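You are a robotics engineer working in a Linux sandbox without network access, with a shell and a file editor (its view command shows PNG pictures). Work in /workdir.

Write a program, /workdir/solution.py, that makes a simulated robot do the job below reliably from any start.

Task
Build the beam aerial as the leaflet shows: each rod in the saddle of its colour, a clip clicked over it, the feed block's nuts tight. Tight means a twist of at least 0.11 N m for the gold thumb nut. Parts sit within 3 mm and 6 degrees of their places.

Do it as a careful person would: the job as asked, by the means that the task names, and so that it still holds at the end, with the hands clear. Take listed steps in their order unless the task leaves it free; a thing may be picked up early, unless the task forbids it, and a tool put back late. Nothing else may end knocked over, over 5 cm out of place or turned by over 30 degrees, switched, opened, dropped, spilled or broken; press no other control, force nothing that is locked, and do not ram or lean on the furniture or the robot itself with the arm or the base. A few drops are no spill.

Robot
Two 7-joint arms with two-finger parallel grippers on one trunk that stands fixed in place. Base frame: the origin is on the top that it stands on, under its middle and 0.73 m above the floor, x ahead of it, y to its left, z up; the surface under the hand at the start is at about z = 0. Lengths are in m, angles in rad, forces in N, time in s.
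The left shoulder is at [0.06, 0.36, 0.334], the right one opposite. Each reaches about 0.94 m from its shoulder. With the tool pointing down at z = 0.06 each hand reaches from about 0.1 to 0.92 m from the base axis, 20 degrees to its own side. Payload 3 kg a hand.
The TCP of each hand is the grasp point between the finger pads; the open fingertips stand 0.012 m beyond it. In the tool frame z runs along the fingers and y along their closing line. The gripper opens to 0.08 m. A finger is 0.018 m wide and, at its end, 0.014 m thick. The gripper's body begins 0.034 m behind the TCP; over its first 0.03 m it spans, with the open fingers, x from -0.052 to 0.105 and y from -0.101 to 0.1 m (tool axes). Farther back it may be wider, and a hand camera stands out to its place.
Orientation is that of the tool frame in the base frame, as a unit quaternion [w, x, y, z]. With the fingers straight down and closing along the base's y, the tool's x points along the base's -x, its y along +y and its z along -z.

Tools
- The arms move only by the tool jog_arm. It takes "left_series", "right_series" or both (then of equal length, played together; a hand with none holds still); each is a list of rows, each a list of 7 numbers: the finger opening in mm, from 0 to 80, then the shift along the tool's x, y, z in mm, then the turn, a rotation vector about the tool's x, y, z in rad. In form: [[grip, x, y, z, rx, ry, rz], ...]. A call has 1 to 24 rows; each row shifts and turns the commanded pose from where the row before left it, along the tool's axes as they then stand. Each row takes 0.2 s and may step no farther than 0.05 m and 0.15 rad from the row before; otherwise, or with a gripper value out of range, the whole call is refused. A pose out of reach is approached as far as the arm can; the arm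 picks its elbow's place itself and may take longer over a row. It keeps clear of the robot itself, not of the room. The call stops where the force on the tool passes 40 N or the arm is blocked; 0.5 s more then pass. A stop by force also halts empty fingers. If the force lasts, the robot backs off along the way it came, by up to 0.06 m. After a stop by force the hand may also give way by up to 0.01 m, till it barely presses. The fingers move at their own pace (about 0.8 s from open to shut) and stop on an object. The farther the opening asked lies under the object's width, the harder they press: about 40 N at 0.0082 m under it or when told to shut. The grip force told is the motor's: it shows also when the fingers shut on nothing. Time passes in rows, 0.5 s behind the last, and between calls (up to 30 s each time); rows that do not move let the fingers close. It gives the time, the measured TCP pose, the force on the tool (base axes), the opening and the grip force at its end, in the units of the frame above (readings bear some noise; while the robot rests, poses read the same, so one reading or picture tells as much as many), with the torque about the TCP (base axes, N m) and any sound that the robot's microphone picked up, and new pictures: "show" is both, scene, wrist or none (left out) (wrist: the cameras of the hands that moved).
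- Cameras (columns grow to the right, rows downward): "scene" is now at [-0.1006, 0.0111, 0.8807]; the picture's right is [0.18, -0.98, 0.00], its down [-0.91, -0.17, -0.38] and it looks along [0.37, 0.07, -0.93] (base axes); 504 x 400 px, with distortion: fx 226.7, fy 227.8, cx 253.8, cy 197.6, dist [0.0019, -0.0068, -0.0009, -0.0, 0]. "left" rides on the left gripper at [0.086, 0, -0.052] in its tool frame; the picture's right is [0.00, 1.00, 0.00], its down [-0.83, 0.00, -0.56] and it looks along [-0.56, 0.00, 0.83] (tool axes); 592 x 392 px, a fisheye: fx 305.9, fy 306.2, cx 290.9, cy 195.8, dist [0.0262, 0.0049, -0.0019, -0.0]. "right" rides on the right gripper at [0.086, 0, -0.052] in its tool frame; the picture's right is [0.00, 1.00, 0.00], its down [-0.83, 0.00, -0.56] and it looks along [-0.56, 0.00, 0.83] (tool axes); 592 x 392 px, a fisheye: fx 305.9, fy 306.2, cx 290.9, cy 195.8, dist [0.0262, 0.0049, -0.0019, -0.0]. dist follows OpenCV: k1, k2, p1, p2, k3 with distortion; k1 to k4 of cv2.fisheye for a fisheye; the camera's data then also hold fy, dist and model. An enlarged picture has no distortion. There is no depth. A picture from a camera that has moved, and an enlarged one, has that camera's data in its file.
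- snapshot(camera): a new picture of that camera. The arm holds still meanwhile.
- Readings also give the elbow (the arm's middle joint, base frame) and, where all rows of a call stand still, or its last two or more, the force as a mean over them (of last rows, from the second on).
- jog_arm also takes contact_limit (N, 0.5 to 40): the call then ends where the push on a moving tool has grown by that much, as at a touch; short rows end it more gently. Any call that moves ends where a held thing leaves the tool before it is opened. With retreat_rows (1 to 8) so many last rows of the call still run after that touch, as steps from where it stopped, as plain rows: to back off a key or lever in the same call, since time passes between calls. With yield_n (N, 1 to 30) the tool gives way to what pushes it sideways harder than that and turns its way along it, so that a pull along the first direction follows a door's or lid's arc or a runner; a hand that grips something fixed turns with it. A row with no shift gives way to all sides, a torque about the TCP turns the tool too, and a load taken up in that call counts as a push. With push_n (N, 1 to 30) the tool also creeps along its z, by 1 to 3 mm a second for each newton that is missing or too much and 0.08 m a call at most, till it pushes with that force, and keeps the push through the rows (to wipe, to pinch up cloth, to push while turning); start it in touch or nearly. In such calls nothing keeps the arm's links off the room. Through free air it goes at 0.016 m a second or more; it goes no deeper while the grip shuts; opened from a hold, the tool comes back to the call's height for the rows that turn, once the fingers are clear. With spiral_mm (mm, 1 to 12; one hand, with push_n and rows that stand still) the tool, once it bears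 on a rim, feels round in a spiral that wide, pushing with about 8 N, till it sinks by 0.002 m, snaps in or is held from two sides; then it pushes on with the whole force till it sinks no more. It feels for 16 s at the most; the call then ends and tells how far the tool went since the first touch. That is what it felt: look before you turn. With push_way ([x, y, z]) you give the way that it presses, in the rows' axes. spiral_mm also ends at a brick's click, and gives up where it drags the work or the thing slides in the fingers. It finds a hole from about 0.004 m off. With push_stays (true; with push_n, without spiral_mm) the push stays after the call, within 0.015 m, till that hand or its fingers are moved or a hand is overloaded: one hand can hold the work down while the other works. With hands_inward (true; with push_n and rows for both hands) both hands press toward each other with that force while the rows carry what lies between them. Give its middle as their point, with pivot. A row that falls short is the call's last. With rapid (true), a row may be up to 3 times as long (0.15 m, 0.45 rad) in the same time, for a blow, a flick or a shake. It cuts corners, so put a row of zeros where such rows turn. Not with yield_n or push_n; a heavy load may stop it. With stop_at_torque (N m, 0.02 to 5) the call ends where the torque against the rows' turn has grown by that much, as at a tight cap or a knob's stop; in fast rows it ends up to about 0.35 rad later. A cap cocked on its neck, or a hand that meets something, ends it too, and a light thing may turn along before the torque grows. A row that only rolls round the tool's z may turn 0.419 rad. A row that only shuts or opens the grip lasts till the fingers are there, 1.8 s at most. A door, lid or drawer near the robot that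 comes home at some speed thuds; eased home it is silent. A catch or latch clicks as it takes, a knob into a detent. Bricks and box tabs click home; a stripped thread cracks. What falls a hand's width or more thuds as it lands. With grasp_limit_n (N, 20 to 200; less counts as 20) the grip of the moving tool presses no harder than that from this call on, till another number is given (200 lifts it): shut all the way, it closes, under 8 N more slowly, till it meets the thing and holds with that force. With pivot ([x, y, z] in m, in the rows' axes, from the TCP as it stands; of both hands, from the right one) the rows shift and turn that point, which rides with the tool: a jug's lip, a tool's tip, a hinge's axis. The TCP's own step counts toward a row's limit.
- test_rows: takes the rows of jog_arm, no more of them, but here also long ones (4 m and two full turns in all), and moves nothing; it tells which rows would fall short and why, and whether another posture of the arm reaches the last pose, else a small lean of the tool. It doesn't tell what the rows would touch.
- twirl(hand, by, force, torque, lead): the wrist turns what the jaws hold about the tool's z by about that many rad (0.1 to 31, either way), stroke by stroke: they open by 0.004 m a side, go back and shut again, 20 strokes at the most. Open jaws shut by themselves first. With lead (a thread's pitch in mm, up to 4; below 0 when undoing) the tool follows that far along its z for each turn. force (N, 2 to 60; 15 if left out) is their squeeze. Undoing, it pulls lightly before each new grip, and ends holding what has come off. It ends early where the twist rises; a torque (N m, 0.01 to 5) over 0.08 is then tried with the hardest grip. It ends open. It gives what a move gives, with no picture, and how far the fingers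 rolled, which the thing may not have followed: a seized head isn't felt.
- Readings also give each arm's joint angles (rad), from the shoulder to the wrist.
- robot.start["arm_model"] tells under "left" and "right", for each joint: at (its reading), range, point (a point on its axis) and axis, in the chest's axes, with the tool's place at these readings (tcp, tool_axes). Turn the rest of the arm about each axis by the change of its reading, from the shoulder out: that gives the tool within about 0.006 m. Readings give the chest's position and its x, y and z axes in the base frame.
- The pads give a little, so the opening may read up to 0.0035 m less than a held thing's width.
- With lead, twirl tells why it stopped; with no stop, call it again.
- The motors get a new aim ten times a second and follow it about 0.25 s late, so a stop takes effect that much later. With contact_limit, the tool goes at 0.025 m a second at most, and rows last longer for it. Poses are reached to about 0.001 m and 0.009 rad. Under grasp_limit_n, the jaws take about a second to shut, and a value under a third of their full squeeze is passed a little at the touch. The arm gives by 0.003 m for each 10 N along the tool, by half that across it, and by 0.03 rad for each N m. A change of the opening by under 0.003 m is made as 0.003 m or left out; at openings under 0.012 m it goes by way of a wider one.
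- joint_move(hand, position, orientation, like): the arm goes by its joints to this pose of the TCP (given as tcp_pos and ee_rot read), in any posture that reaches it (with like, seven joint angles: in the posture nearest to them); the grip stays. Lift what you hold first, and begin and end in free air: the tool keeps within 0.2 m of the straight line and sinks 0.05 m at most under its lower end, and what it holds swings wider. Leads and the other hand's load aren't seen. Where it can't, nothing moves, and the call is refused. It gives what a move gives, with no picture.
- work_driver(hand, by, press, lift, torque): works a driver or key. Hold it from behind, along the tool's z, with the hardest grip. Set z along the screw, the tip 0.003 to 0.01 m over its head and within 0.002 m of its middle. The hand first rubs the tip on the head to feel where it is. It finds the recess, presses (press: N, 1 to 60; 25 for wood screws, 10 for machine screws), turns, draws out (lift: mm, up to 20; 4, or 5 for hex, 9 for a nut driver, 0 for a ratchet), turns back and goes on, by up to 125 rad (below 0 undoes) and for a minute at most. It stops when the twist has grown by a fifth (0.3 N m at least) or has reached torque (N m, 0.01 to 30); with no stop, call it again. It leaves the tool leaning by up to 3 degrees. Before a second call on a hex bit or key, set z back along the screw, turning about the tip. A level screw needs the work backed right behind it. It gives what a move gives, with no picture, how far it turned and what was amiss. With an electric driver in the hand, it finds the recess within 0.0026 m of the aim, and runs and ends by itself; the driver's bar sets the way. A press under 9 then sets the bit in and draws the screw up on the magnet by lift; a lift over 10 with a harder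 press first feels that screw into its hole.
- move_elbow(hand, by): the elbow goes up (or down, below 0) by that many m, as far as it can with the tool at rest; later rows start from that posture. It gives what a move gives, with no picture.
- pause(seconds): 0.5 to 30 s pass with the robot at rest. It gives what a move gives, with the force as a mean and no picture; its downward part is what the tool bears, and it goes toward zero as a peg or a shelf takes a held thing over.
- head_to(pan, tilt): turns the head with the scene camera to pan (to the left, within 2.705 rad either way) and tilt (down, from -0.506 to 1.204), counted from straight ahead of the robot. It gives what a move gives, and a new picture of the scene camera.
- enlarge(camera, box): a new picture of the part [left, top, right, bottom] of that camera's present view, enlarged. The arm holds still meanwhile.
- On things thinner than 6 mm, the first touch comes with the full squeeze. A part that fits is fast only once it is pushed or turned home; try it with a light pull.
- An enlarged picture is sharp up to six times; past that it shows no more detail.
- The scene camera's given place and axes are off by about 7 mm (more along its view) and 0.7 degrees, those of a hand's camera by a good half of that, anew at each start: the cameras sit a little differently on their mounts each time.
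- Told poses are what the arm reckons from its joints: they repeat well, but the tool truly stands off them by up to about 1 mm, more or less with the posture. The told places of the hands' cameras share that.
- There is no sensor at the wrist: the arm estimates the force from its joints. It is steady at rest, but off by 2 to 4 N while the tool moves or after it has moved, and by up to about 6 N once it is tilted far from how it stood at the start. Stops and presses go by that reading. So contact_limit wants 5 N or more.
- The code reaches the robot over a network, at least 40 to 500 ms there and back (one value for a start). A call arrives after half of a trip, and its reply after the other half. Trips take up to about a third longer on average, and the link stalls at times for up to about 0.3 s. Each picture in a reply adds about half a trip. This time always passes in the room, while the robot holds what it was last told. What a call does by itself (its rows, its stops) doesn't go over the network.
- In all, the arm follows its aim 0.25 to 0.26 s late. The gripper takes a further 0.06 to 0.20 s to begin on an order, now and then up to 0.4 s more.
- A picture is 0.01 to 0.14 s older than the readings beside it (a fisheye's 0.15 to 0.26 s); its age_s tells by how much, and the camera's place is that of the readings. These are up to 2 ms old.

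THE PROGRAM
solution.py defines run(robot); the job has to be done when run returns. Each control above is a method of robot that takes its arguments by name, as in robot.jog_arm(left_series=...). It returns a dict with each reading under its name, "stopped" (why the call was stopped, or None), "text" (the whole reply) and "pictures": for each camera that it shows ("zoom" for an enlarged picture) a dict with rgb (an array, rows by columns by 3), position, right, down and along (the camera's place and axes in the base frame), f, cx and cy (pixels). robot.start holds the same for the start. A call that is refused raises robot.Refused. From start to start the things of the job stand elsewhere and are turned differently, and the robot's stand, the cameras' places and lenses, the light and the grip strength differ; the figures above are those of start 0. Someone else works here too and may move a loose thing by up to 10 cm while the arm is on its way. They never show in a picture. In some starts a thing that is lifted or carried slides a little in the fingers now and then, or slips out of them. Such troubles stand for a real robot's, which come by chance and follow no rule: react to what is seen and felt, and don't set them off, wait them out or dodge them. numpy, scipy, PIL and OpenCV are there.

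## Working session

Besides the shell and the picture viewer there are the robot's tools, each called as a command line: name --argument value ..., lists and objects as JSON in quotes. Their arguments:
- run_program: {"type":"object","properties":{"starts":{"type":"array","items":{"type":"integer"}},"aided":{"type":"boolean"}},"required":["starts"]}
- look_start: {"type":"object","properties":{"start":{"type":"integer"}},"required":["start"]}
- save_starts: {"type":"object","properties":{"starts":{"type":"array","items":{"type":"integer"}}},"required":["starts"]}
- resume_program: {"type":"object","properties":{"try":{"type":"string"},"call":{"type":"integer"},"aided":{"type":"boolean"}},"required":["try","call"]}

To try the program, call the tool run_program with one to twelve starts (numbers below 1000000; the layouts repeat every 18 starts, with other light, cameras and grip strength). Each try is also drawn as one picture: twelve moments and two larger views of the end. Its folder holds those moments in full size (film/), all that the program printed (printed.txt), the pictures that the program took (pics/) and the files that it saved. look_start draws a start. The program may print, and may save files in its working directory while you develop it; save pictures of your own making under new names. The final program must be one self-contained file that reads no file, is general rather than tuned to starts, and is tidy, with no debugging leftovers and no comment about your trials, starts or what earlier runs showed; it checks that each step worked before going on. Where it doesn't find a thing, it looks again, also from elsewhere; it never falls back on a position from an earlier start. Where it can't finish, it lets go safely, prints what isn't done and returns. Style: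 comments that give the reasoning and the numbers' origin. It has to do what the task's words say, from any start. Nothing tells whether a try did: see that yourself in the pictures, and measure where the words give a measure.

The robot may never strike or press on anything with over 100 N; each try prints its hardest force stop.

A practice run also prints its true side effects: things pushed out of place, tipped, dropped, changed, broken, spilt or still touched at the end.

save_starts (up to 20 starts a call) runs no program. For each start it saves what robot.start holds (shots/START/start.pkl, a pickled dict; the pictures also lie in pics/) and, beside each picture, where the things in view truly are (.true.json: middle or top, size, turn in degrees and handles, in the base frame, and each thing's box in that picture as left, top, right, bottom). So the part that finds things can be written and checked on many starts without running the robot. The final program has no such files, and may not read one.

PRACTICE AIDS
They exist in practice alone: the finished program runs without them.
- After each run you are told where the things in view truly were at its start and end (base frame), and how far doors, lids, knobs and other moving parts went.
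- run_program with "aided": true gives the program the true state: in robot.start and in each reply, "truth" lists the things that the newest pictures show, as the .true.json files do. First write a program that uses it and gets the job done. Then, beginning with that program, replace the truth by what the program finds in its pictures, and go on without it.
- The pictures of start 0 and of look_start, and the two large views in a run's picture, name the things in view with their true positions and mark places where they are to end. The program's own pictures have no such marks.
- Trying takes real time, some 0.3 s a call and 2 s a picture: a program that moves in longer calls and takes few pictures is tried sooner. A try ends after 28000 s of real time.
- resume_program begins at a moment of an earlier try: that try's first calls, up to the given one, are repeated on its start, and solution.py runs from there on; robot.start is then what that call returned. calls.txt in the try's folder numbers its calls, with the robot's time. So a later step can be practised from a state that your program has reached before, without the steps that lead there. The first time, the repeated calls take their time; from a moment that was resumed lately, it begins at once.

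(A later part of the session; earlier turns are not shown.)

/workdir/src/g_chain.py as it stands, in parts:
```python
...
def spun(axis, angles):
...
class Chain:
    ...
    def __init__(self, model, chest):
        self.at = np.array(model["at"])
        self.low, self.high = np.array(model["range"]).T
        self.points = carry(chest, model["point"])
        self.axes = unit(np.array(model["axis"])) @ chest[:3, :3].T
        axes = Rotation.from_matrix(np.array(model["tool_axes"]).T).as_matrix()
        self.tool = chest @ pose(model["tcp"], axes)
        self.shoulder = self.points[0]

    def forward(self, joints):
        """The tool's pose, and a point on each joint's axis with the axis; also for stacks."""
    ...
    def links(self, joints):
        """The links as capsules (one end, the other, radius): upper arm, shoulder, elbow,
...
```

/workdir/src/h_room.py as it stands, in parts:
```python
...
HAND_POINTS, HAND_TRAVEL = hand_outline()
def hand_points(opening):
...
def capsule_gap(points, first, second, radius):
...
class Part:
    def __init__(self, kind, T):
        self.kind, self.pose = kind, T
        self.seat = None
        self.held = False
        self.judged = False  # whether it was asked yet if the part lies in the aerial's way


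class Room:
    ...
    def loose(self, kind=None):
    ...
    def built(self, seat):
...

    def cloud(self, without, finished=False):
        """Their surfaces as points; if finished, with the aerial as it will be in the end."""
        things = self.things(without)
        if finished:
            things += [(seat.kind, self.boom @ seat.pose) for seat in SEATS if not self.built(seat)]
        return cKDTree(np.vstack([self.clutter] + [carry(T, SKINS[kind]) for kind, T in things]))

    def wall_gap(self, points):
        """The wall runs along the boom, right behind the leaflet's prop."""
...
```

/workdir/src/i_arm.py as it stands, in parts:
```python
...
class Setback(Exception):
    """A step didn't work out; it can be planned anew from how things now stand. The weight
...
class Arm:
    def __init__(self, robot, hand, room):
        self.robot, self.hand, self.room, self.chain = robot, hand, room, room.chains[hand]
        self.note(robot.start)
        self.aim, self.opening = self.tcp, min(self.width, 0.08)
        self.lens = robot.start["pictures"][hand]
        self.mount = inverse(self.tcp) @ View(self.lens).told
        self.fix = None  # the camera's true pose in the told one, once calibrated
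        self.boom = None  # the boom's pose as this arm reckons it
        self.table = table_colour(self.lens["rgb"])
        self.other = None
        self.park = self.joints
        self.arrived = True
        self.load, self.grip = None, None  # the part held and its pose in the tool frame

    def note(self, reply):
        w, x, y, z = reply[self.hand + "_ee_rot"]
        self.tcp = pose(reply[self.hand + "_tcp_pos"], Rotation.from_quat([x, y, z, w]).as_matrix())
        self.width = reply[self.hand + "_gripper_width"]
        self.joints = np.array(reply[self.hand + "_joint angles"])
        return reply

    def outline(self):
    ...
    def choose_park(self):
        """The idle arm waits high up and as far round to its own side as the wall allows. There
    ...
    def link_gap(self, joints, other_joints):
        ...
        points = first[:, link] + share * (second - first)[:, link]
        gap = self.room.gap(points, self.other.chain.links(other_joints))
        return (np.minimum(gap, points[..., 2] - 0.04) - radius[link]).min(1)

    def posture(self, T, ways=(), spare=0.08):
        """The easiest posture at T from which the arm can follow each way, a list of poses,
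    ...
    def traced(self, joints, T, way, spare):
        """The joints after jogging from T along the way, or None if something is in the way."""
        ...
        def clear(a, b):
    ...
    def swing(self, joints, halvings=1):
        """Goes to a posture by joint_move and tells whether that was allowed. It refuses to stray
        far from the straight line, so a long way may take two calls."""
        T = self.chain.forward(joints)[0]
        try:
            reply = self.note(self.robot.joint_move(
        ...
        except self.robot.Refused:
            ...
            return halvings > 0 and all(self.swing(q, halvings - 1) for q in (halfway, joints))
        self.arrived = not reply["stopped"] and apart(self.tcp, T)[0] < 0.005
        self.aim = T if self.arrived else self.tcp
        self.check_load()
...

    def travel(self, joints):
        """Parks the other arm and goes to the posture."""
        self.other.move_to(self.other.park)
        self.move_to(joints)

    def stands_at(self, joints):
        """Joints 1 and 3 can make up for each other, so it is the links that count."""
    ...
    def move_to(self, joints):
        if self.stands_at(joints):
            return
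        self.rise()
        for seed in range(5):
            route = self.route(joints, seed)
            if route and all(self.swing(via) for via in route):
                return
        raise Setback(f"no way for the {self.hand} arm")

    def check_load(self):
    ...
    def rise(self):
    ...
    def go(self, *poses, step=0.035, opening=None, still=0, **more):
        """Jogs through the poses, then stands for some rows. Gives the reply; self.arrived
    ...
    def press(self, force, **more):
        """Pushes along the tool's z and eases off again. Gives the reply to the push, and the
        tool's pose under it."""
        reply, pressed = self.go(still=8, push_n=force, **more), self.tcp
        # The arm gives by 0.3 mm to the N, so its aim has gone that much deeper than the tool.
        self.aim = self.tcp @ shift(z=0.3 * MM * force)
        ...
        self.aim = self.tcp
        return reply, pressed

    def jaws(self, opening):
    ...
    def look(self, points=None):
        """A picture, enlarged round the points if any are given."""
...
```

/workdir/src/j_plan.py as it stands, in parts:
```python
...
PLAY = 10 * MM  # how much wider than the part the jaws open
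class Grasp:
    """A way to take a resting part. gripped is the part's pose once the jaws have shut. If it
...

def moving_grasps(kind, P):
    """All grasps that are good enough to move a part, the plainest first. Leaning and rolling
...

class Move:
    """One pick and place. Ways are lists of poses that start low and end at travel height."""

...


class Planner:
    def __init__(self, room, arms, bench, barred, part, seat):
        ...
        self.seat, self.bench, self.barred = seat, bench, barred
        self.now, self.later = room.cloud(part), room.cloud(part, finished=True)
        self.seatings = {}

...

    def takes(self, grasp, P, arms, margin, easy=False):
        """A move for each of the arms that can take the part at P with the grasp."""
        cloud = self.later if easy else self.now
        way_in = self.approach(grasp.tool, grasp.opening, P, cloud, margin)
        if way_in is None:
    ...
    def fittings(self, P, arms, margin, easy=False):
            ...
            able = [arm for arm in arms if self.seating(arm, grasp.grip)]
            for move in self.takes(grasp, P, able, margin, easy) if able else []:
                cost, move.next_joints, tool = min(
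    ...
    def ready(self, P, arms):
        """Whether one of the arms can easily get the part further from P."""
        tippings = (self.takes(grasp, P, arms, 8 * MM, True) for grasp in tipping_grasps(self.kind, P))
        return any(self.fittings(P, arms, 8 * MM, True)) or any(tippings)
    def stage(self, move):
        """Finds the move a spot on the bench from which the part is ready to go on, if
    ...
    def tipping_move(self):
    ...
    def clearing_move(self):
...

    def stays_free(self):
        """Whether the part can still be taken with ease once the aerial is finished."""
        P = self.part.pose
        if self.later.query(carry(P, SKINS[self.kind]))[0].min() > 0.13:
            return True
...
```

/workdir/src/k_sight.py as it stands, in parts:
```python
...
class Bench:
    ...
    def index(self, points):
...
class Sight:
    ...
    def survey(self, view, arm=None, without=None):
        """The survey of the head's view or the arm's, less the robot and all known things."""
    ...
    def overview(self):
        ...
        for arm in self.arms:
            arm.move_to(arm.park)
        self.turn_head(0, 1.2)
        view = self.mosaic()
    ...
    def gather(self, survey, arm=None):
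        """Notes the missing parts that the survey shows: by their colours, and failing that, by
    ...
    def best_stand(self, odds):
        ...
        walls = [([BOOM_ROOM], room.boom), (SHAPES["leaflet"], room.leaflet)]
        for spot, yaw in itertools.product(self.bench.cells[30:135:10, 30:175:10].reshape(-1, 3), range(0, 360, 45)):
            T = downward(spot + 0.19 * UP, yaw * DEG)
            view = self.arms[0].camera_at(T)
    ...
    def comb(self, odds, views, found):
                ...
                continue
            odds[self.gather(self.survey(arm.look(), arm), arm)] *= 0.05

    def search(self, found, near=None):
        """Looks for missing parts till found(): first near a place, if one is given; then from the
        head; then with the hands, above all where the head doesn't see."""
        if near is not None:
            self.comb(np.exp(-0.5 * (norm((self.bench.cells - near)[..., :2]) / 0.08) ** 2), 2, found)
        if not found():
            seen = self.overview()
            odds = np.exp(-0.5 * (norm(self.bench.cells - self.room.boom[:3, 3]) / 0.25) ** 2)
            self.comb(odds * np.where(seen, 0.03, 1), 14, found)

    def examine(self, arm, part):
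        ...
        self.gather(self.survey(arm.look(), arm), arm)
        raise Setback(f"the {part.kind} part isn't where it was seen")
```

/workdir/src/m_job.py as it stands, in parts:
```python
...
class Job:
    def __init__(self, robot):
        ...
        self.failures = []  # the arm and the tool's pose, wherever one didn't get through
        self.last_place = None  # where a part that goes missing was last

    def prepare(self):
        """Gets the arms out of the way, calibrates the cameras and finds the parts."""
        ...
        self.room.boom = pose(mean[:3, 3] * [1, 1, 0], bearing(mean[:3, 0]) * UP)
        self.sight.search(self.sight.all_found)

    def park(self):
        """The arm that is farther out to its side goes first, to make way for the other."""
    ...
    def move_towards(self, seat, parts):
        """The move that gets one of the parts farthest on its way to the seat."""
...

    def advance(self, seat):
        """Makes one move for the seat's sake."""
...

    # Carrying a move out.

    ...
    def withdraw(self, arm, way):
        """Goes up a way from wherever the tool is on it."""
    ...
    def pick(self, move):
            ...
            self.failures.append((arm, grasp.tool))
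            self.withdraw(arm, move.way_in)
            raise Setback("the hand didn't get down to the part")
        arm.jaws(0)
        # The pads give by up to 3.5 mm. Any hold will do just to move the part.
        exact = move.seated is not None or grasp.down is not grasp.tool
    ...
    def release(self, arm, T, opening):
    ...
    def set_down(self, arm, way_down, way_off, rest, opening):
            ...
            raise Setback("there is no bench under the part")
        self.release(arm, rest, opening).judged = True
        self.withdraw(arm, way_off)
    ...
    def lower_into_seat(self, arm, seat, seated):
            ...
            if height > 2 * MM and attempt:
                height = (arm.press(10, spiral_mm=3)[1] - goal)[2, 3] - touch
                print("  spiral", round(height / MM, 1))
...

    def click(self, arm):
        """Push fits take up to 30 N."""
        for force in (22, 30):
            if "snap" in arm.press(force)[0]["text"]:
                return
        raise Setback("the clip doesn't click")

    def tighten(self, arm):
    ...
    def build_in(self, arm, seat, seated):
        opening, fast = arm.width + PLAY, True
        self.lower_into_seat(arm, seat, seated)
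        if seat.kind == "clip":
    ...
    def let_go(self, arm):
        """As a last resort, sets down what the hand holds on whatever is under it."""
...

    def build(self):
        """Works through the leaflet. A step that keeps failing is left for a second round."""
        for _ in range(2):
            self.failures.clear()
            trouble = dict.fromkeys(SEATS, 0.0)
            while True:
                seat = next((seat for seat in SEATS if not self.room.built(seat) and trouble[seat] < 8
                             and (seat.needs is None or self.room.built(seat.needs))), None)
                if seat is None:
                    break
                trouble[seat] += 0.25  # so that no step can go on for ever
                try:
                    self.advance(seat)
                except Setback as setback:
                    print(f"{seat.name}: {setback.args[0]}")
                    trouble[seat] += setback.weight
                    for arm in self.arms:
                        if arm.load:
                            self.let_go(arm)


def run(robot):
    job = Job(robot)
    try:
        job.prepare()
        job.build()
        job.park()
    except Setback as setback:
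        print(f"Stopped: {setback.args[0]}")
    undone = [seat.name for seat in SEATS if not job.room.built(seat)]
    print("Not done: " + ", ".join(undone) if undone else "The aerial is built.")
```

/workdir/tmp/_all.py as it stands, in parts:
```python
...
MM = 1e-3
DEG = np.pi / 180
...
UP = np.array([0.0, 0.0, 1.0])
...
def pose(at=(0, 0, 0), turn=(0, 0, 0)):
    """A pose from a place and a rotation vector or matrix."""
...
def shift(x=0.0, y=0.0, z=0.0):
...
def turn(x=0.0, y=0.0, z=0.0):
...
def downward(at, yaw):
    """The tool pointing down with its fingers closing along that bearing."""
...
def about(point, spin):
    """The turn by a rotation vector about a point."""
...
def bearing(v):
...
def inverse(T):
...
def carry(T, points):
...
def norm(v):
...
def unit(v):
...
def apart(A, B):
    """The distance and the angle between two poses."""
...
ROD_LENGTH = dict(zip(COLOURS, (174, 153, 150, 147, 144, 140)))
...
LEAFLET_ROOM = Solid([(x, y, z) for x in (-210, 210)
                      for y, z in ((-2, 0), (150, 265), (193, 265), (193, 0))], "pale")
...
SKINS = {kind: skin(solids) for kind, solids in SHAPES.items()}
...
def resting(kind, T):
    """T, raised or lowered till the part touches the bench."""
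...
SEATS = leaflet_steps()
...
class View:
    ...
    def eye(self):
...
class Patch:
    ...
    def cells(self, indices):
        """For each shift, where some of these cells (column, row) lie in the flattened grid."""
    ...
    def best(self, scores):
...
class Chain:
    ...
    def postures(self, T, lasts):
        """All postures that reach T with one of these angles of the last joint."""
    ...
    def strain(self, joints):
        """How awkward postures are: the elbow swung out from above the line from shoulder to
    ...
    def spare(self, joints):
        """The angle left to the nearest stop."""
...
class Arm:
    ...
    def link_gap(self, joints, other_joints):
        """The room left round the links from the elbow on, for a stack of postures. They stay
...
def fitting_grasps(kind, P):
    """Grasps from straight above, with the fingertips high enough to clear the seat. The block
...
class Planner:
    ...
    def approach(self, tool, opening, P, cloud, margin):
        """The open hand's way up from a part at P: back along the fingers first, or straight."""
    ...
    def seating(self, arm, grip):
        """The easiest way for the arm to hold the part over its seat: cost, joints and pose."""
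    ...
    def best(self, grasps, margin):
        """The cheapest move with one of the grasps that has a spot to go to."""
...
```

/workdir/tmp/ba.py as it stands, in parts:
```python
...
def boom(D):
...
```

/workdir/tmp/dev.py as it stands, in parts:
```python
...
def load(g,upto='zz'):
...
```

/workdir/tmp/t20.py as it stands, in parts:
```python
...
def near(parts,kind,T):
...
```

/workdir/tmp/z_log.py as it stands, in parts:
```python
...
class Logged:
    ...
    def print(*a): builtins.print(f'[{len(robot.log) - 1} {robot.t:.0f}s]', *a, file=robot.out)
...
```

```bash
cd /workdir; export OMP_NUM_THREADS=1 OPENBLAS_NUM_THREADS=1; python3 - <<'E'
def edit(p,*pairs):
    s=open(p).read()
    for a,b in pairs:
        assert s.count(a)==1,(p,a,s.count(a))
        s=s.replace(a,b)
    open(p,'w').write(s)
edit('src/g_chain.py',('''        self.points = carry(chest, model["point"])
''','''        self.high[3] -= 0.1  # With the elbow folded right up, the arm follows its rows poorly.
        self.points = carry(chest, model["point"])
'''))
edit('src/h_room.py',('''    def cloud(self, without, finished=False):
        """Their surfaces as points; if finished, with the aerial as it will be in the end."""
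        things = self.things(without)
        if finished:
            things += [(seat.kind, self.boom @ seat.pose) for seat in SEATS if not self.built(seat)]
''','''    def cloud(self, without, seats=()):
        """Their surfaces as points, with these seats filled."""
        things = self.things(without)
        things += [(seat.kind, self.boom @ seat.pose) for seat in seats if not self.built(seat)]
'''))
edit('src/i_arm.py',
('''        gap = self.room.gap(points, self.other.chain.links(other_joints))
        return (np.minimum(gap, points[..., 2] - 0.04) - radius[link]).min(1)
''','''        others = self.other.chain.links(other_joints)
        gap = (np.minimum(self.room.gap(points, others), points[..., 2] - 0.04) - radius[link]).min(1)
        # joint_move keeps the wrist's middle 0.22 m from the axis of the other shoulder.
        wrists = (first[:, 4] + second[:, 4]) / 2
        return np.minimum(gap, capsule_gap(wrists, others[0][1:2], others[1][1:2], 0.222))
'''),
('''        self.arrived = True
        self.load,''','''        self.trail = []  # the postures that the arm has come by since it was parked
        self.arrived = True
        self.sounds = ""  # what the microphone picked up during the latest calls
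        self.load,'''),
('''        self.joints = np.array(reply[self.hand + "_joint angles"])
        return reply''','''        self.joints = np.array(reply[self.hand + "_joint angles"])
        self.sounds += "".join(line for line in reply.get("text", "").splitlines() if "heard" in line)
        return reply'''),
('''        self.note(robot.start)
        self.aim, self.opening''','''        self.sounds = ""  # what the microphone has picked up lately
        self.note(robot.start)
        self.aim, self.opening'''),
('''        self.sounds = ""  # what the microphone picked up during the latest calls
''',''),
('''        T = self.chain.forward(joints)[0]
        try:''','''        T, start = self.chain.forward(joints)[0], self.joints
        try:'''),
('''        self.arrived = not reply["stopped"] and apart(self.tcp, T)[0] < 0.005
''','''        self.trail.append(start)
        self.arrived = not reply["stopped"] and apart(self.tcp, T)[0] < 0.005
'''),
('''        """Parks the other arm and goes to the posture."""
        self.other.move_to(self.other.park)
        self.move_to(joints)
''','''        """Parks the other arm and goes to the posture, if need be by way of its own park."""
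        self.other.retire()
        if not self.move_to(joints):
            self.retire()
            if not self.move_to(joints):
                raise Setback(f"no way for the {self.hand} arm")

    def retire(self):
        """Goes to the park. Where it finds no way there, it first goes back as it came."""
        trail = self.trail[:]
        while not self.move_to(self.park):
            if not (trail and self.swing(trail.pop())):
                raise Setback(f"no way back for the {self.hand} arm")
        self.trail.clear()
'''),
('''        if self.stands_at(joints):
            return
        self.rise()
        for seed in range(5):
            route = self.route(joints, seed)
            if route and all(self.swing(via) for via in route):
                return
        raise Setback(f"no way for the {self.hand} arm")
''','''        """Tells whether the arm got there."""
        if self.stands_at(joints):
            return True
        self.rise()
        routes = (self.route(joints, seed) for seed in range(3))
        return any(route and all(self.swing(via) for via in route) for route in routes)
'''))
edit('src/k_sight.py',('''            arm.move_to(arm.park)
''','''            arm.retire()
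'''),
('''        for spot, yaw in itertools.product(self.bench.cells[30:135:10, 30:175:10].reshape(-1, 3), range(0, 360, 45)):
''','''        spots = self.bench.cells[30:135:10, 30:175:10][self.bench.top[30:135:10, 30:175:10]]
        for spot, yaw in itertools.product(spots[spots[:, 0] > 0.08], range(0, 360, 45)):
'''),
('''        """Looks for missing parts till found(): first near a place, if one is given; then from the
        head; then with the hands, above all where the head doesn't see."""
        if near is not None:
''','''        """Looks for missing parts till found(): first near a place, if one is given; then from the
        head; then with the hands, above all where the head doesn't see."""
        for arm in self.arms:
            if not found() and not arm.stands_at(arm.park) and self.bench:
                arm.rise()
                self.gather(self.survey(arm.look(), arm), arm)
        if near is not None:
'''),
('''        self.gather(self.survey(arm.look(), arm), arm)
        raise Setback(f"the {part.kind} part isn't''','''        raise Setback(f"the {part.kind} part isn't'''))

s=open('src/j_plan.py').read()
a=s.index('def moving_grasps'); b=s.index('class Move:')
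s=s[:a]+'''def holds(kind, P):
    """Where the jaws can hold a part just to move it: cost, place and closing line in the part's
    frame, width, the most skew in degrees, and how high up the fingertips may be (all in mm)."""
    x, y, z = np.eye(3)
    if kind == "nut" and abs(P[2, 2]) > 0.9:
        return [(0, 0 * x, spun(z, a * DEG)[0], 17.5, 0, 10) for a in range(0, 180, 15)]
    if kind == "nut":
        return [(0, 0 * x, unit(np.cross(P[2, :3], z)), 17.5, 24, 7), (0.3, 0 * x, z, 13, 24, 10)]
    if kind == "clip":  # A pad fits between its legs, so across them it is taken at one leg.
        found = [(0, 0 * x, x, 27, 24, 12)]
        found += [(0.4, s * 11 * x, line, width, 12, 12)
                  for s in (-1, 1) for line, width in ((y, 16), (z, 20.6))]
        return [hold for hold in found if abs(P[2, :3] @ hold[2]) < 0.5]
    if kind == "block":
        return ([(0, s * 24 * x, y, 28, 12, 10) for s in (-1, 1)] + [(0.3, 0 * x, x, 68, 0, 10)]
                + [(0.4 + abs(s) / 100, s * y, x, 6, 36, 7) for s in (-74, -55, -30, 30, 55, 74)])
    end = ROD_LENGTH[kind] / 2 - 8
    return [(0, 0 * x, x, 14, 24, 11)] + [(0.2 + abs(s) / 200, s * y, x, 7, 36, 7)
                                          for s in (-end, -45, -25, 25, 45, end)]


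def moving_grasps(kind, P):
    """All grasps that are good enough to move a part, the plainest first. Leaning and rolling
    keep the hand's wide body off the boom; a skewed grasp turns the part as the jaws shut."""
    places = holds(kind, P)
    choices = [(hold[0] + (lean / 50) ** 2 + (roll / 14) ** 2 + (skew / 24) ** 2, k, flip, lean, roll, skew)
               for k, hold in enumerate(places) for flip in (0, 180) for lean in (0, 18, 34, 48, -15, -28)
               for skew in range(-hold[4], hold[4] + 1, 12) for roll in (0, -5, 5, -9, 9, -13, 13)]
    for cost, k, flip, lean, roll, skew in sorted(choices):
        _, place, line, width, _, highest = places[k]
        at, opening = carry(P, place * MM), max((width + 0.4 * abs(skew)) * MM + PLAY, 0.018)
        # The outer edge of the lower finger, 14 mm thick, starts 2.7 mm over the bench. The upper
        # one of a rolled hand must still come down beside the part as the jaws shut.
        if 2.7 + (14 + opening / MM / 2 + width / 2) * np.sin(abs(roll) * DEG) > highest:
            continue
        tool = (downward(at, bearing(P[:3, :3] @ line) + (flip + skew) * DEG)
                @ turn(x=roll * DEG) @ turn(y=lean * DEG) @ shift(z=-6 * MM))
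        tips = carry(tool, hand_points(opening)[HAND_TRAVEL[:, 1] != 0])[:, 2].min()
        yield Grasp(cost, shift(z=2.7 * MM - tips) @ tool, width * MM, opening, about(at, skew * DEG * UP) @ P)


'''+s[b:]
open('src/j_plan.py','w').write(s)
edit('src/j_plan.py',
('''        self.now, self.later = room.cloud(part), room.cloud(part, finished=True)
''','''        last = max(k for k, other in enumerate(SEATS) if other.kind == part.kind)
        self.now, self.later = room.cloud(part), room.cloud(part, SEATS[:last])
'''),
('''    def takes(self, grasp, P, arms, margin, easy=False):
        """A move for each of the arms that can take the part at P with the grasp."""
        cloud = self.later if easy else self.now
''','''    def takes(self, grasp, P, arms, margin, easy=False, later=False):
        """A move for each of the arms that can take the part at P with the grasp, now or when the
        part's turn has come."""
        cloud = self.later if later else self.now
'''),
("for move in self.takes(grasp, P, able, margin, easy) if able else []:","for move in self.takes(grasp, P, able, margin, easy, easy) if able else []:"),
("tippings = (self.takes(grasp, P, arms, 8 * MM, True) for","tippings = (self.takes(grasp, P, arms, 8 * MM, True, True) for"),
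)
s=open('src/j_plan.py').read()
a=s.index('    def stays_free')
s=s[:a]+'''    def gets_shut_in(self):
        """Whether the steps before the part's turn would make it harder to get at."""
        P = self.part.pose
        now, later = (cloud.query(carry(P, SKINS[self.kind]))[0].min() for cloud in (self.now, self.later))
        if later > 0.13:
            return False

        def plainest(most, later):
            grasps = itertools.takewhile(lambda grasp: grasp.cost < most, moving_grasps(self.kind, P))
            return next((grasp.cost for grasp in grasps
                         if self.takes(grasp, P, self.arms, 5 * MM, later=later)), None)

        cost = plainest(2.5, False)
        return cost is None or plainest(max(0.6, cost + 0.2), True) is None
'''
s=s.replace('''        now, later = (cloud.query(carry(P, SKINS[self.kind]))[0].min() for cloud in (self.now, self.later))
        if later > 0.13:''','''        if self.later.query(carry(P, SKINS[self.kind]))[0].min() > 0.13:''')
open('src/j_plan.py','w').write(s)

edit('src/m_job.py',
('''        self.last_place = None  # where a part that goes missing was last
''','''        self.last_place = None  # where a part that goes missing was last
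        self.known = 0  # how many parts were known after the latest search
'''),
('''        self.sight.search(self.sight.all_found)
''','''        self.sight.search(self.sight.all_found)
        self.known = len(self.room.parts)
'''),
("            arm.move_to(arm.park)\n","            arm.retire()\n"),
('''    def click(self, arm):
        """Push fits take up to 30 N."""
        for force in (22, 30):
            if "snap" in arm.press(force)[0]["text"]:
                return
''','''    def click(self, arm):
        """Push fits take up to 30 N. This one may have snapped at the first touch already."""
        for force in (22, 30):
            arm.press(force)
            if "snap" in arm.sounds.split("pop")[-1]:
                return
'''),
('''        opening, fast = arm.width + PLAY, True
''','''        opening, fast, arm.sounds = arm.width + PLAY, True, ""
'''),
("height = (arm.press(10, spiral_mm=3)[1] - goal)[2, 3] - touch","height = (arm.press(10, spiral_mm=3) - goal)[2, 3] - touch"),
('''            self.withdraw(arm, move.way_in)
            raise Setback("the hand didn't get down to the part")
''','''            self.withdraw(arm, move.way_in)
            self.forget(near=part)
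            raise Setback("the hand didn't get down to the part")
'''),
)
edit('src/i_arm.py',('''Gives the reply to the push, and the
        tool's pose under it."""
        reply, pressed = self.go(still=8, push_n=force, **more), self.tcp
''','''Gives the tool's pose under the push."""
        self.go(still=8, push_n=force, **more)
        pressed = self.tcp
'''),("        return reply, pressed\n","        return pressed\n"))
s=open('src/m_job.py').read()
a=s.index('    def advance(self, seat):'); b=s.index('    # Carrying a move out.')
s=s[:a]+'''    def forget(self, near=None):
        """Strikes loose parts off the list so that they are looked for anew: all, or those within
        the hand's reach of one."""
        for part in self.room.loose():
            if near is None or norm((part.pose - near.pose)[:3, 3]) < 0.1:
                self.room.parts.remove(part)

    def find_lost(self):
        """Looks for parts that have gone missing at once, since they may lie in a hand's way."""
        if len(self.room.parts) < self.known:
            self.sight.search(lambda: len(self.room.parts) >= self.known, self.last_place)
        self.known = len(self.room.parts)

    def move_aside(self, part):
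        """Moves a part to open bench, upright if that can be done in the same go. Tells whether
        there was a way to."""
        def plan():
            planner = self.planner(part)
            return planner.tipping_move() or planner.clearing_move()

        move = plan()
        if move:
            self.carry_out(move, plan, None)
        return bool(move)

    def clear_the_way(self, seat):
        """Moves out one part that the growing aerial would shut in. Tells whether there was one."""
        for part in self.room.loose():
            if part.kind != seat.kind and part.tries < 2:
                part.tries += 1
                if self.planner(part).gets_shut_in() and self.move_aside(part):
                    return True
                part.tries = 2
        return False

    def advance(self, seat):
        """Makes one move for the seat's sake."""
        room = self.room
        if not room.loose(seat.kind):
            self.sight.search(lambda: room.loose(seat.kind))
        if not room.loose(seat.kind):
            self.forget()  # It may have been taken for another part.
            raise Setback("the part isn't to be found", 4)
        move = self.move_towards(seat, room.loose(seat.kind))
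        if move:
            return self.carry_out(move, lambda: self.move_towards(seat, [move.part]), seat)
        wanted = cKDTree(np.vstack([carry(part.pose, SKINS[part.kind]) for part in room.loose(seat.kind)]))
        others = [(wanted.query(carry(part.pose, SKINS[part.kind]))[0].min(), part)
                  for part in room.loose() if part.kind != seat.kind]
        for distance, part in sorted(others, key=lambda pair: pair[0]):
            if distance < 0.12 and self.move_aside(part):
                return
        self.failures.clear()
        for part in room.loose(seat.kind):
            self.last_place = part.pose[:3, 3]
            self.forget(near=part)
        raise Setback("neither hand can get at the part", 3)

'''+s[b:]
a=s.index('    def build(self):'); b=s.index('def run(robot)')
s=s[:a]+'''    def build(self):
        """Works through the leaflet in its order, and goes back to a step that has come undone."""
        trouble = dict.fromkeys(SEATS, 0.0)
        while seat := next((seat for seat in SEATS if not self.room.built(seat)), None):
            if trouble[seat] > 14:
                raise Setback(f"the {seat.name} can't be built in")
            trouble[seat] += 0.25  # so that no step can go on for ever
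            try:
                self.find_lost()
                if not self.clear_the_way(seat):
                    self.advance(seat)
            except Setback as setback:
                print(f"{seat.name}: {setback.args[0]}")
                trouble[seat] += setback.weight
                for arm in self.arms:
                    if arm.load:
                        self.let_go(arm)


'''+s[b:]
s=s.replace("self.release(arm, rest, opening).judged = True","self.release(arm, rest, opening).tries = 2")
s=s.replace('''    try:
        job.prepare()
        job.build()
        job.park()
    except Setback as setback:
        print(f"Stopped: {setback.args[0]}")
''','''    for stage in (lambda: (job.prepare(), job.build()), job.park):
        try:
            stage()
        except Setback as setback:
            print(f"Stopped: {setback.args[0]}")
''')
open('src/m_job.py','w').write(s)
edit('src/h_room.py',("        self.judged = False  # whether it was asked yet if the part lies in the aerial's way\n","        self.tries = 0  # at getting it out of the growing aerial's way\n"))
E
cat > tmp/plan_test.py <<'E'
import sys; sys.path.insert(0,'/workdir/tmp')
from dev import *
load(globals())
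LAY=pickle.load(open('/workdir/tmp/layouts.pkl','rb'))
if not any(k=='yellow' for k,T in LAY[11]['parts']): LAY[11]['parts'].append(('yellow',pose((0.156,-0.564,0.007),(0,0,1.0))))
if sum(k=='nut' for k,T in LAY[12]['parts'])<2: LAY[12]['parts'].append(('nut',pose((0.147,0,0.007))))
class Fake:
    class Refused(Exception): pass
    def __init__(s,n): s.start=pickle.load(open(f'/workdir/shots/{n}/start.pkl','rb'))
class FakeBench:
    def __init__(s,room): s.room=room
    def ok(s,P,r):
        room=s.room; loc=carry(inverse(room.boom),P); yc=(inverse(room.boom)@room.leaflet)[0,3]
        return (room.wall_gap(P)>r)&(room.wall_gap(P)<0.83-r)&(np.abs(loc[:,0]-yc)<0.55)&(capsule_gap(P,*room.trunk)>r)&(LEAFLET_ROOM.gap(carry(inverse(room.leaflet),P))>r)&(P[:,0]>0)
    def spots(s):
        g=np.array([(x,y,0) for x in np.arange(0,0.8,0.03) for y in np.arange(-0.75,0.75,0.03)]); return g[s.ok(g,0.06)]
    def bears(s,P): return s.ok(P,0.03).all()
class FakeJob(Job):
    def __init__(s,n,parts=None):
        super().__init__(Fake(n)); L=LAY[n]; room=s.room
        room.boom=L['boom']; room.leaflet=L['leaflet']@shift(y=-0.095); room.parts=[Part(k,resting(k,T)) for k,T in parts or L['parts']]
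        for a in s.arms: a.choose_park()
        for a in s.arms: a.joints=a.park; a.tcp=a.chain.forward(a.park)[0]
        s.sight.bench=FakeBench(room); s.out=[]; s.stats=dict(moves=0,vias=0,fail=0,travel=0)
        s.sight.search=lambda *a: None
    def forget(s,near=None): raise RuntimeError('stuck')
    def trav(s,a,q):
        for arm,goal in((a.other,a.other.park),(a,q)):
            if np.abs(arm.joints-goal).max()>0.01:
                r=next(filter(None,(arm.route(goal,k) for k in range(3))),None)
                if not r: s.out.append('NOROUTE'); r=[goal]; s.stats['fail']+=1
                s.stats['vias']+=len(r)-1
                for v in r: s.stats['travel']+=1.1+1.5*np.abs(v-arm.joints).max(); arm.joints=v
                arm.tcp=arm.chain.forward(arm.joints)[0]
    def carry_out(s,m,replan,seat):
        a,part=m.arm,m.part; a.opening=m.grasp.opening; s.trav(a,m.joints)
        q=a.traced(a.joints,m.way_in[-1],m.way_in[::-1][1:]+m.way_out,0.0)
        if q is None: s.out.append('TRACE'); s.stats['fail']+=1
        else: a.joints=q
        a.load,a.grip,a.width=part,m.grasp.grip,m.grasp.width; s.trav(a,m.next_joints); a.load=None
        t=m.grasp.tool; lean=np.arcsin(t[2,0])/DEG; roll=np.arcsin(t[2,1])/DEG; slide=norm((m.way_out[1]-m.way_out[0])[:3,3])/MM; skew=apart(part.pose,m.grasp.gripped)[1]/DEG
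        tip=m.seated is None and m.rest[2,2]>part.pose[2,2]+.5
        s.out.append(f"{part.kind[:3]}{a.hand[0].upper()}{'+' if m.seated is not None else '^' if tip else '>'}{m.cost:.1f}"+(f'/l{lean:.0f}' if abs(lean)>1 and not tip else '')+(f'/r{roll:.0f}' if abs(roll)>1 else '')+(f'/k{skew:.0f}' if skew>1 else '')+(f'/s{slide:.0f}' if slide>1 else ''))
        if m.seated is not None: part.seat=seat; part.pose=s.room.boom@m.seated
        else: part.pose=m.rest; part.tries=2
        s.stats['moves']+=1
def play(n,parts=None):
    job=FakeJob(n,parts); t=time.time()
    try: job.build()
    except (Setback,RuntimeError) as e:
        seat=next(x for x in SEATS if not job.room.built(x)); job.out.append(f'FAIL {seat.name} {[p.pose[:2,3].round(3) for p in job.room.loose(seat.kind)]}')
    job.stats['cpu']=time.time()-t
    print(n,{k:round(v) for k,v in job.stats.items()},' '.join(o for o in job.out if not ('+' in o or '^' in o) or '/' in o or (o[4] in '+^' and float(o[5:])>1.8)),flush=True); return job
if __name__=='__main__':
    for n in map(int,sys.argv[1:]): play(n)
E
(timeout 560 python3 tmp/plan_test.py 0 1 2 3 4 5 6 7 8 > tmp/o1.txt 2>&1 & timeout 560 python3 tmp/plan_test.py 9 10 11 12 13 14 15 16 17 > tmp/o2.txt 2>&1; wait); cat tmp/o1.txt tmp/o2.txt | cut -c1-420
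```

```text
0 {'moves': 29, 'vias': 28, 'fail': 0, 'travel': 244, 'cpu': 77} purL>3.2/l34/r-9 cliL>3.0/l46/r13/s25 nutR>0.4/l-15 redL+2.8 oraL>0.5/k12 yelL>1.0/l-15/k12 cliL>0.8/l18 cliL>0.4/r-5 cliR>0.7
1 {'moves': 12, 'vias': 10, 'fail': 0, 'travel': 102, 'cpu': 133} cliL>1.0/l18/k12/s25 greL>1.3/l-28 redL>0.3 yelL>0.2/r5 FAIL purple rod [array([0.183, 0.291])]
2 {'moves': 31, 'vias': 22, 'fail': 0, 'travel': 282, 'cpu': 63} bluL>1.1/l-15/r9/k12/s25 cliL>0.5/l18/k12 cliL>2.1/l48/k12 bloL>0.5/s25 nutR>0.8/l-15 redL+2.2 yelL>1.1/l18 purR>0.8/r-5/s25 cliL>1.3/l18/r-9/k12 cliL>0.2/r-5 cliL>1.2/l-28
3 {'moves': 31, 'vias': 21, 'fail': 1, 'travel': 247, 'cpu': 36} cliL>1.3/l18/r5/k12/s25 cliL>0.1 bloL+0.3/s25 nutL>0.6/l-15/r5 nutR>0.8/l-15 redR>0.8 oraR>0.4/l18/r5 yelR>0.4/l18 bluL>0.6/k12 purR+2.4 cliL>1.2/l-15 TRACE cliL>0.7/s25 cliR+2.4
4 {'moves': 30, 'vias': 19, 'fail': 0, 'travel': 252, 'cpu': 31} purR>0.8/l-15/r-5 cliR>1.2/l18/r5/k12/s25 redL>0.3/l18 bluL>1.4/l-15 cliR>0.4/l18 cliR>0.3 cliL>0.3/l18 cliL>0.3/r5 cliL>0.8/l18
5 {'moves': 27, 'vias': 21, 'fail': 0, 'travel': 249, 'cpu': 43} purR>1.1/l-15/r-9/k12 cliL^2.2 cliL>0.7/l18/k12 cliL>0.5 bluR>2.0/l48 cliL>0.7/l18/r-5 cliR>0.7
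9 {'moves': 33, 'vias': 24, 'fail': 0, 'travel': 266, 'cpu': 36} bluR>0.5/l-15/s25 cliR>0.8/r5 cliR>0.1 bloR>0.2/l-15 nutL>0.4/l18/r-5/s25 redR>1.3 yelR>0.5/l-15 greR>0.4/l18/s25 purL>1.1/l18 cliR>0.2/l18 cliR>0.7 cliR>0.1
10 {'moves': 28, 'vias': 17, 'fail': 0, 'travel': 242, 'cpu': 36} redL>0.3/r5 cliL^1.0/s25 bloL>1.8/l18/r-9/k12/s120 nutR>1.3/l34/s25 yelL>0.8/l18 bluR+2.0 cliR^0.6/s25 cliR>0.7/l18/r5/k12 cliL>1.3/l-15/r5 cliL>0.2/l-15
11 {'moves': 15, 'vias': 8, 'fail': 0, 'travel': 137, 'cpu': 128} cliL>0.1 cliL>0.5/l18/r-5/s25 cliL>0.7/r5 cliL>0.8/l-15/r5/k12 redL>1.1/l18/k12 yelR>1.5 cliR^2.4 FAIL blue rod [array([ 0.272, -0.4  ])]
12 {'moves': 31, 'vias': 27, 'fail': 0, 'travel': 292, 'cpu': 50} yelL>0.8/r9 purL>0.7/l-15/s25 cliL>0.4 cliL>0.9/l-15/r5 cliL>0.1 cliL>0.8/l-15/r5/k12 oraR>1.9/l-15/k12 greL>0.5/l18/r-5 bluR+2.2 cliL>0.6/r5 cliL>0.2
```

```bash
cd /workdir; export OMP_NUM_THREADS=1 OPENBLAS_NUM_THREADS=1; cat > tmp/t26.py <<'E'
from plan_test import *
def why(n,kind,near=None,most=3.0):
    job=FakeJob(n); part=min(job.room.loose(kind),key=lambda p:0 if near is None else norm(p.pose[:2,3]-near)); pl=job.planner(part); P=part.pose
    print(n,kind,P[:3,3],'axis',P[:2,1],'others',[(p.kind,round(norm((p.pose-P)[:3,3]),2)) for p in job.room.loose() if 0<norm((p.pose-P)[:3,3])<0.15])
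    import collections; C=collections.Counter(); best={}
    for g in itertools.takewhile(lambda g:g.cost<most,moving_grasps(kind,P)):
        way=pl.approach(g.tool,g.opening,P,pl.now,3*MM)
        if way is None: C['approach']+=1; continue
        for a in job.arms:
            other=a.other.chain.links(a.other.park)
            if job.room.gap(np.vstack([carry(T,hand_points(g.opening)) for T in way]),other).min()<0: C[a.hand+' hand gap']+=1; continue
            ch=a.chain; ch.high[3]+=0.1; q=ch.postures(g.tool,np.arange(ch.low[6],ch.high[6],4*DEG)); q=q[ch.spare(q)>0.12] if len(q) else q; q=q[ch.strain(q)<5] if len(q) else q; ch.high[3]-=0.1
            if not len(q): C[a.hand+' no ik']+=1; continue
            f,s_,r=ch.links(q); w=capsule_gap((f[:,4]+s_[:,4])/2,other[0][1:2],other[1][1:2],0); lg=a.link_gap(q,a.other.park); j4=q[:,3]
            ok=(lg>0)&(j4<2.8)
            if ok.any(): C[a.hand+(' ok' if pl.takes(g,P,[a],3*MM) else ' ok but way')]+=1
            else:
                C[a.hand+' limit']+=1; m=np.minimum(lg,(2.8-j4)/3); k=m.argmax()
                if m[k]>best.get(a.hand,(-9,))[0]: best[a.hand]=(round(m[k],3),'w',round(w[k],3),'lg',round(lg[k],3),'j4',round(j4[k],2),'cost',round(g.cost,1))
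    print(dict(C),best)
if __name__=='__main__':
    why(1,'purple'); why(11,'blue')
E
cd tmp; time python3 t26.py; cat t17.py | head -40
```

```text
1 purple [0.183  0.291  0.0069] axis [ 0.9986 -0.0523] others []
{'left hand gap': 1351, 'right hand gap': 1403, 'left ok but way': 123, 'left no ik': 19, 'right ok but way': 129, 'left limit': 68, 'approach': 251, 'right limit': 7, 'right ok': 22} {'left': (np.float64(-0.0), 'w', np.float64(0.648), 'lg', np.float64(0.04), 'j4', np.float64(2.8), 'cost', 0.9), 'right': (np.float64(-0.001), 'w', np.float64(0.221), 'lg', np.float64(-0.001), 'j4', np.float64(1.5), 'cost', 0.9)}
11 blue [ 0.272  -0.4     0.0069] axis [-0.682   0.7314] others [('clip', np.float64(0.15)), ('clip', np.float64(0.1))]
{'left limit': 125, 'right ok but way': 203, 'left hand gap': 614, 'right hand gap': 583, 'approach': 802, 'right ok': 58, 'left no ik': 266, 'right limit': 122, 'right no ik': 44, 'left ok but way': 5} {'left': (np.float64(-0.001), 'w', np.float64(0.221), 'lg', np.float64(-0.001), 'j4', np.float64(0.9), 'cost', 1.7), 'right': (np.float64(-0.0), 'w', np.float64(0.77), 'lg', np.float64(0.054), 'j4', np.float64(2.8), 'cost', 1.2)}
import sys; sys.path.insert(0,'/workdir/tmp')
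from dev import *
load(globals())
def segd(a1,b1,a2,b2):
    t=np.linspace(0,1,21)[:,None]
    return capsule_gap(a1+t*(b1-a1),a2[None],b2[None],np.zeros(1)).min()
rows=[]
for run in sys.argv[1:]:
    L=log(run); st=L[0][2]
    chest = pose(st["chest position"], np.array(st["chest axes"]).T)
    ch={h:Chain(st['arm_model'][h],chest) for h in HANDS}
    J={h:np.array(st[h+'_joint angles']) for h in HANDS}
    seen=set()
    for k,(n,a,r) in enumerate(L):
        if n=='joint_move':
            h=a['hand']; o=HANDS[h=='left']; q=np.array(a['like']); key=(h,tuple(q.round(2)),isinstance(r,str))
            step=np.abs(q-J[h]).max()
            if key not in seen or step<0.3:
                seen.add(key); rows.append((run,k,h,isinstance(r,str),step,q,J[o].copy(),ch[h],ch[o]))
        if not isinstance(r,str) and 'left_joint angles' in r: J={h:np.array(r[h+'_joint angles']) for h in HANDS}
def feats(q,qo,c,co):
    T,p,ax=c.forward(q); f,s,_=c.links(q); fo,so,_=co.links(qo)
    hp=carry(T,hand_points(0.04))
    def col(cc): return cc.shoulder*[1,1,0],cc.shoulder
    def pd(P,seg): return capsule_gap(P,seg[0][None],seg[1][None],np.zeros(1)).min()
    out={'hand-owncol':pd(hp,col(c)),'hand-othcol':pd(hp,col(co)),'hand-upper':pd(hp,(f[0],s[0])),
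     'wrist-ownsh':norm(p[5]-c.shoulder),'wrist-othcol':pd(p[5:6],col(co)),'hand-othupper':pd(hp,(fo[0],so[0])),
     'fore-othupper':segd(p[3],p[5],fo[0],so[0]),'hand-post':pd(hp,(np.zeros(3),np.array([0,0,0.07]))),'elbow-mast':pd(p[3:4],(np.array([0,0,0.08]),np.array([-0.16,0,0.85]))),'j4':q[3],'spare':c.spare(q),'z':hp[:,2].min()}
    return T,out
if __name__=='__main__':
    F=[(r,*feats(*r[5:])) for r in rows]
    names=list(F[0][2]); print(' '*45,names)
    ok=np.array([list(f.values()) for r,T,f in F if not r[3]]); print('min accepted',ok.min(0).round(3), ok.max(0)[-3].round(2))
    shown=set()
    for r,T,f in F:
        key=(r[0],tuple((r[5]*3).round()))
        if r[3] and r[4]<0.35 and key not in shown:
            shown.add(key); print(r[0][-2:],r[1],r[2][0],round(r[4],2),T[:3,3].round(2),np.array(list(f.values())).round(3),r[5].round(1))
real	0m53.451s
user	0m52.535s
sys	0m0.128s
```

```bash
cd /workdir; export OMP_NUM_THREADS=1 OPENBLAS_NUM_THREADS=1; cat > tmp/t27.py <<'E'
from plan_test import *
for n in range(18):
    job=FakeJob(n); room=job.room; o=[]
    for seat in [SEATS[k] for k in (0,1,3,4,7,8,9,13,14)]:
        g=next(fitting_grasps(seat.kind,np.eye(4))); c=[]
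        for a in job.arms:
            pl=job.planner(Part(seat.kind,np.eye(4)),seat) if a.hand=='left' else pl
            f=pl.seating(a,g.grip); c.append('/'.join(f'{x[0]:.1f}' for x in f) or '-')
        o.append(f"{seat.name.replace('clip on the ','c')[:4]} {c[0]}|{c[1]}")
    print(n,room.boom[:2,3].round(2),round(bearing(room.boom[:3,0])/DEG),carry(room.boom,(0.201,0,0))[:2].round(2),' '.join(o[2:]))
E
cd tmp; python3 t27.py
```

```text
0 [0.38 0.01] -90 [ 0.38 -0.19] red  0.7/0.7|0.0/0.0 oran 0.0/0.0|0.0/0.0 blue 0.0/0.0|0.1/0.1 purp 0.0/0.0|0.5/0.5 cred 0.7/0.7|0.0/0.0 cblu 0.0/0.0|0.1/0.1 cpur 0.0/0.0|0.5/0.5
1 [0.33 0.01] -90 [ 0.33 -0.19] red  -|0.0/0.0 oran 0.1/0.1|0.0/0.0 blue 0.0/0.0|0.5/0.5 purp 0.0/0.0|- cred -|0.0/0.0 cblu 0.0/0.0|0.5/0.5 cpur 0.0/0.0|-
2 [ 0.38 -0.09] -91 [ 0.38 -0.29] red  0.1/0.1|0.0/0.0 oran 0.0/0.0|0.0/0.0 blue 0.0/0.0|0.6/0.6 purp 0.0/0.0|- cred 0.1/0.1|0.0/0.0 cblu 0.0/0.0|0.6/0.6 cpur 0.0/0.0|2.9
3 [ 0.38 -0.19] -89 [ 0.38 -0.39] red  0.0/0.0|0.0/0.0 oran 0.0/0.0|0.1/0.1 blue 0.0/0.0|1.6/1.6 purp -|1.6/1.5 cred 0.0/0.0|0.0/0.0 cblu 0.0/0.0|1.6/1.6 cpur -|1.5/1.5
4 [0.38 0.01] -91 [ 0.38 -0.19] red  0.7/0.7|0.0/0.0 oran 0.0/0.0|0.0/0.0 blue 0.0/0.0|0.1/0.1 purp 0.0/0.0|0.5/0.5 cred 0.7/0.7|0.0/0.0 cblu 0.0/0.0|0.1/0.1 cpur 0.0/0.0|0.5/0.5
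5 [ 0.38 -0.09] -90 [ 0.38 -0.29] red  0.1/0.1|0.0/0.0 oran 0.0/0.0|0.0/0.0 blue 0.0/0.0|0.6/0.6 purp 0.0/0.0|1.3 cred 0.1/0.1|0.0/0.0 cblu 0.0/0.0|0.6/0.6 cpur 0.0/0.0|1.3
6 [ 0.33 -0.04] -90 [ 0.33 -0.24] red  2.0/1.9|0.0/0.0 oran 0.0/0.0|0.0/0.0 blue 0.0/0.0|1.3/1.3 purp 0.0/0.0|- cred 1.9/1.9|0.0/0.0 cblu 0.0/0.0|1.3/1.2 cpur 0.0/0.0|-
7 [ 0.4  -0.15] -45 [ 0.55 -0.29] red  0.1/0.1|0.0/0.0 oran 0.0/0.0|0.1/0.1 blue 0.0/0.0|0.1/0.0 purp -|0.2/0.0 cred 0.1/0.1|0.0/0.0 cblu 0.0/0.0|0.1/0.0 cpur -|0.2/0.0
8 [ 0.38 -0.14] -91 [ 0.38 -0.34] red  0.0/0.0|0.0/0.0 oran 0.0/0.0|0.0/0.0 blue 0.0/0.0|1.1/1.1 purp 0.1/0.1|- cred 0.0/0.0|0.0/0.0 cblu 0.0/0.0|1.1/1.1 cpur 0.1/0.1|-
9 [0.38 0.01] -90 [ 0.38 -0.19] red  0.7/0.7|0.0/0.0 oran 0.0/0.0|0.0/0.0 blue 0.0/0.0|0.1/0.1 purp 0.0/0.0|0.4/0.4 cred 0.7/0.7|0.0/0.0 cblu 0.0/0.0|0.1/0.1 cpur 0.0/0.0|0.4/0.4
10 [ 0.38 -0.04] -90 [ 0.38 -0.24] red  0.4/0.4|0.0/0.0 oran 0.0/0.0|0.0/0.0 blue 0.0/0.0|0.4/0.4 purp 0.0/0.0|0.8/0.8 cred 0.4/0.4|0.0/0.0 cblu 0.0/0.0|0.4/0.4 cpur 0.0/0.0|0.8/0.8
11 [ 0.38 -0.19] -90 [ 0.38 -0.39] red  0.0/0.0|0.0/0.0 oran 0.0/0.0|0.1/0.1 blue 0.0/0.0|- purp -|- cred 0.0/0.0|0.0/0.0 cblu 0.0/0.0|- cpur -|-
12 [ 0.33 -0.04] -90 [ 0.33 -0.24] red  -|0.0/0.0 oran 0.0/0.0|0.0/0.0 blue 0.0/0.0|1.4/1.4 purp 0.0/0.0|- cred -|0.0/0.0 cblu 0.0/0.0|1.3/1.3 cpur 0.0/0.0|-
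13 [0.34 0.09] -135 [ 0.2  -0.05] red  0.1/0.0|0.0/0.0 oran 0.1/0.1|0.0/0.0 blue 0.0/0.0|0.1/0.1 purp 0.0/0.0|- cred 0.1/0.0|0.0/0.0 cblu 0.0/0.0|0.1/0.1 cpur 0.0/0.0|-
14 [ 0.38 -0.09] -90 [ 0.38 -0.29] red  0.1/0.1|0.0/0.0 oran 0.0/0.0|0.0/0.0 blue 0.0/0.0|0.6/0.6 purp 0.0/0.0|1.3 cred 0.1/0.1|0.0/0.0 cblu 0.0/0.0|0.6/0.6 cpur 0.0/0.0|1.2
15 [ 0.38 -0.19] -90 [ 0.38 -0.39] red  0.0/0.0|0.0/0.0 oran 0.0/0.0|0.1/0.1 blue 0.0/0.0|- purp -|- cred 0.0/0.0|0.0/0.0 cblu 0.0/0.0|- cpur -|-
16 [ 0.33 -0.09] -90 [ 0.33 -0.29] red  0.6/0.6|0.0/0.0 oran 0.0/0.0|0.0/0.0 blue 0.0/0.0|- purp 0.3/0.3|- cred 0.6/0.6|0.0/0.0 cblu 0.0/0.0|- cpur 0.3/0.3|-
17 [ 0.38 -0.09] -90 [ 0.38 -0.29] red  0.1/0.1|0.0/0.0 oran 0.0/0.0|0.0/0.0 blue 0.0/0.0|0.7/0.7 purp 0.0/0.0|1.4 cred 0.1/0.1|0.0/0.0 cblu 0.0/0.0|0.7/0.7 cpur 0.0/0.0|1.4
```

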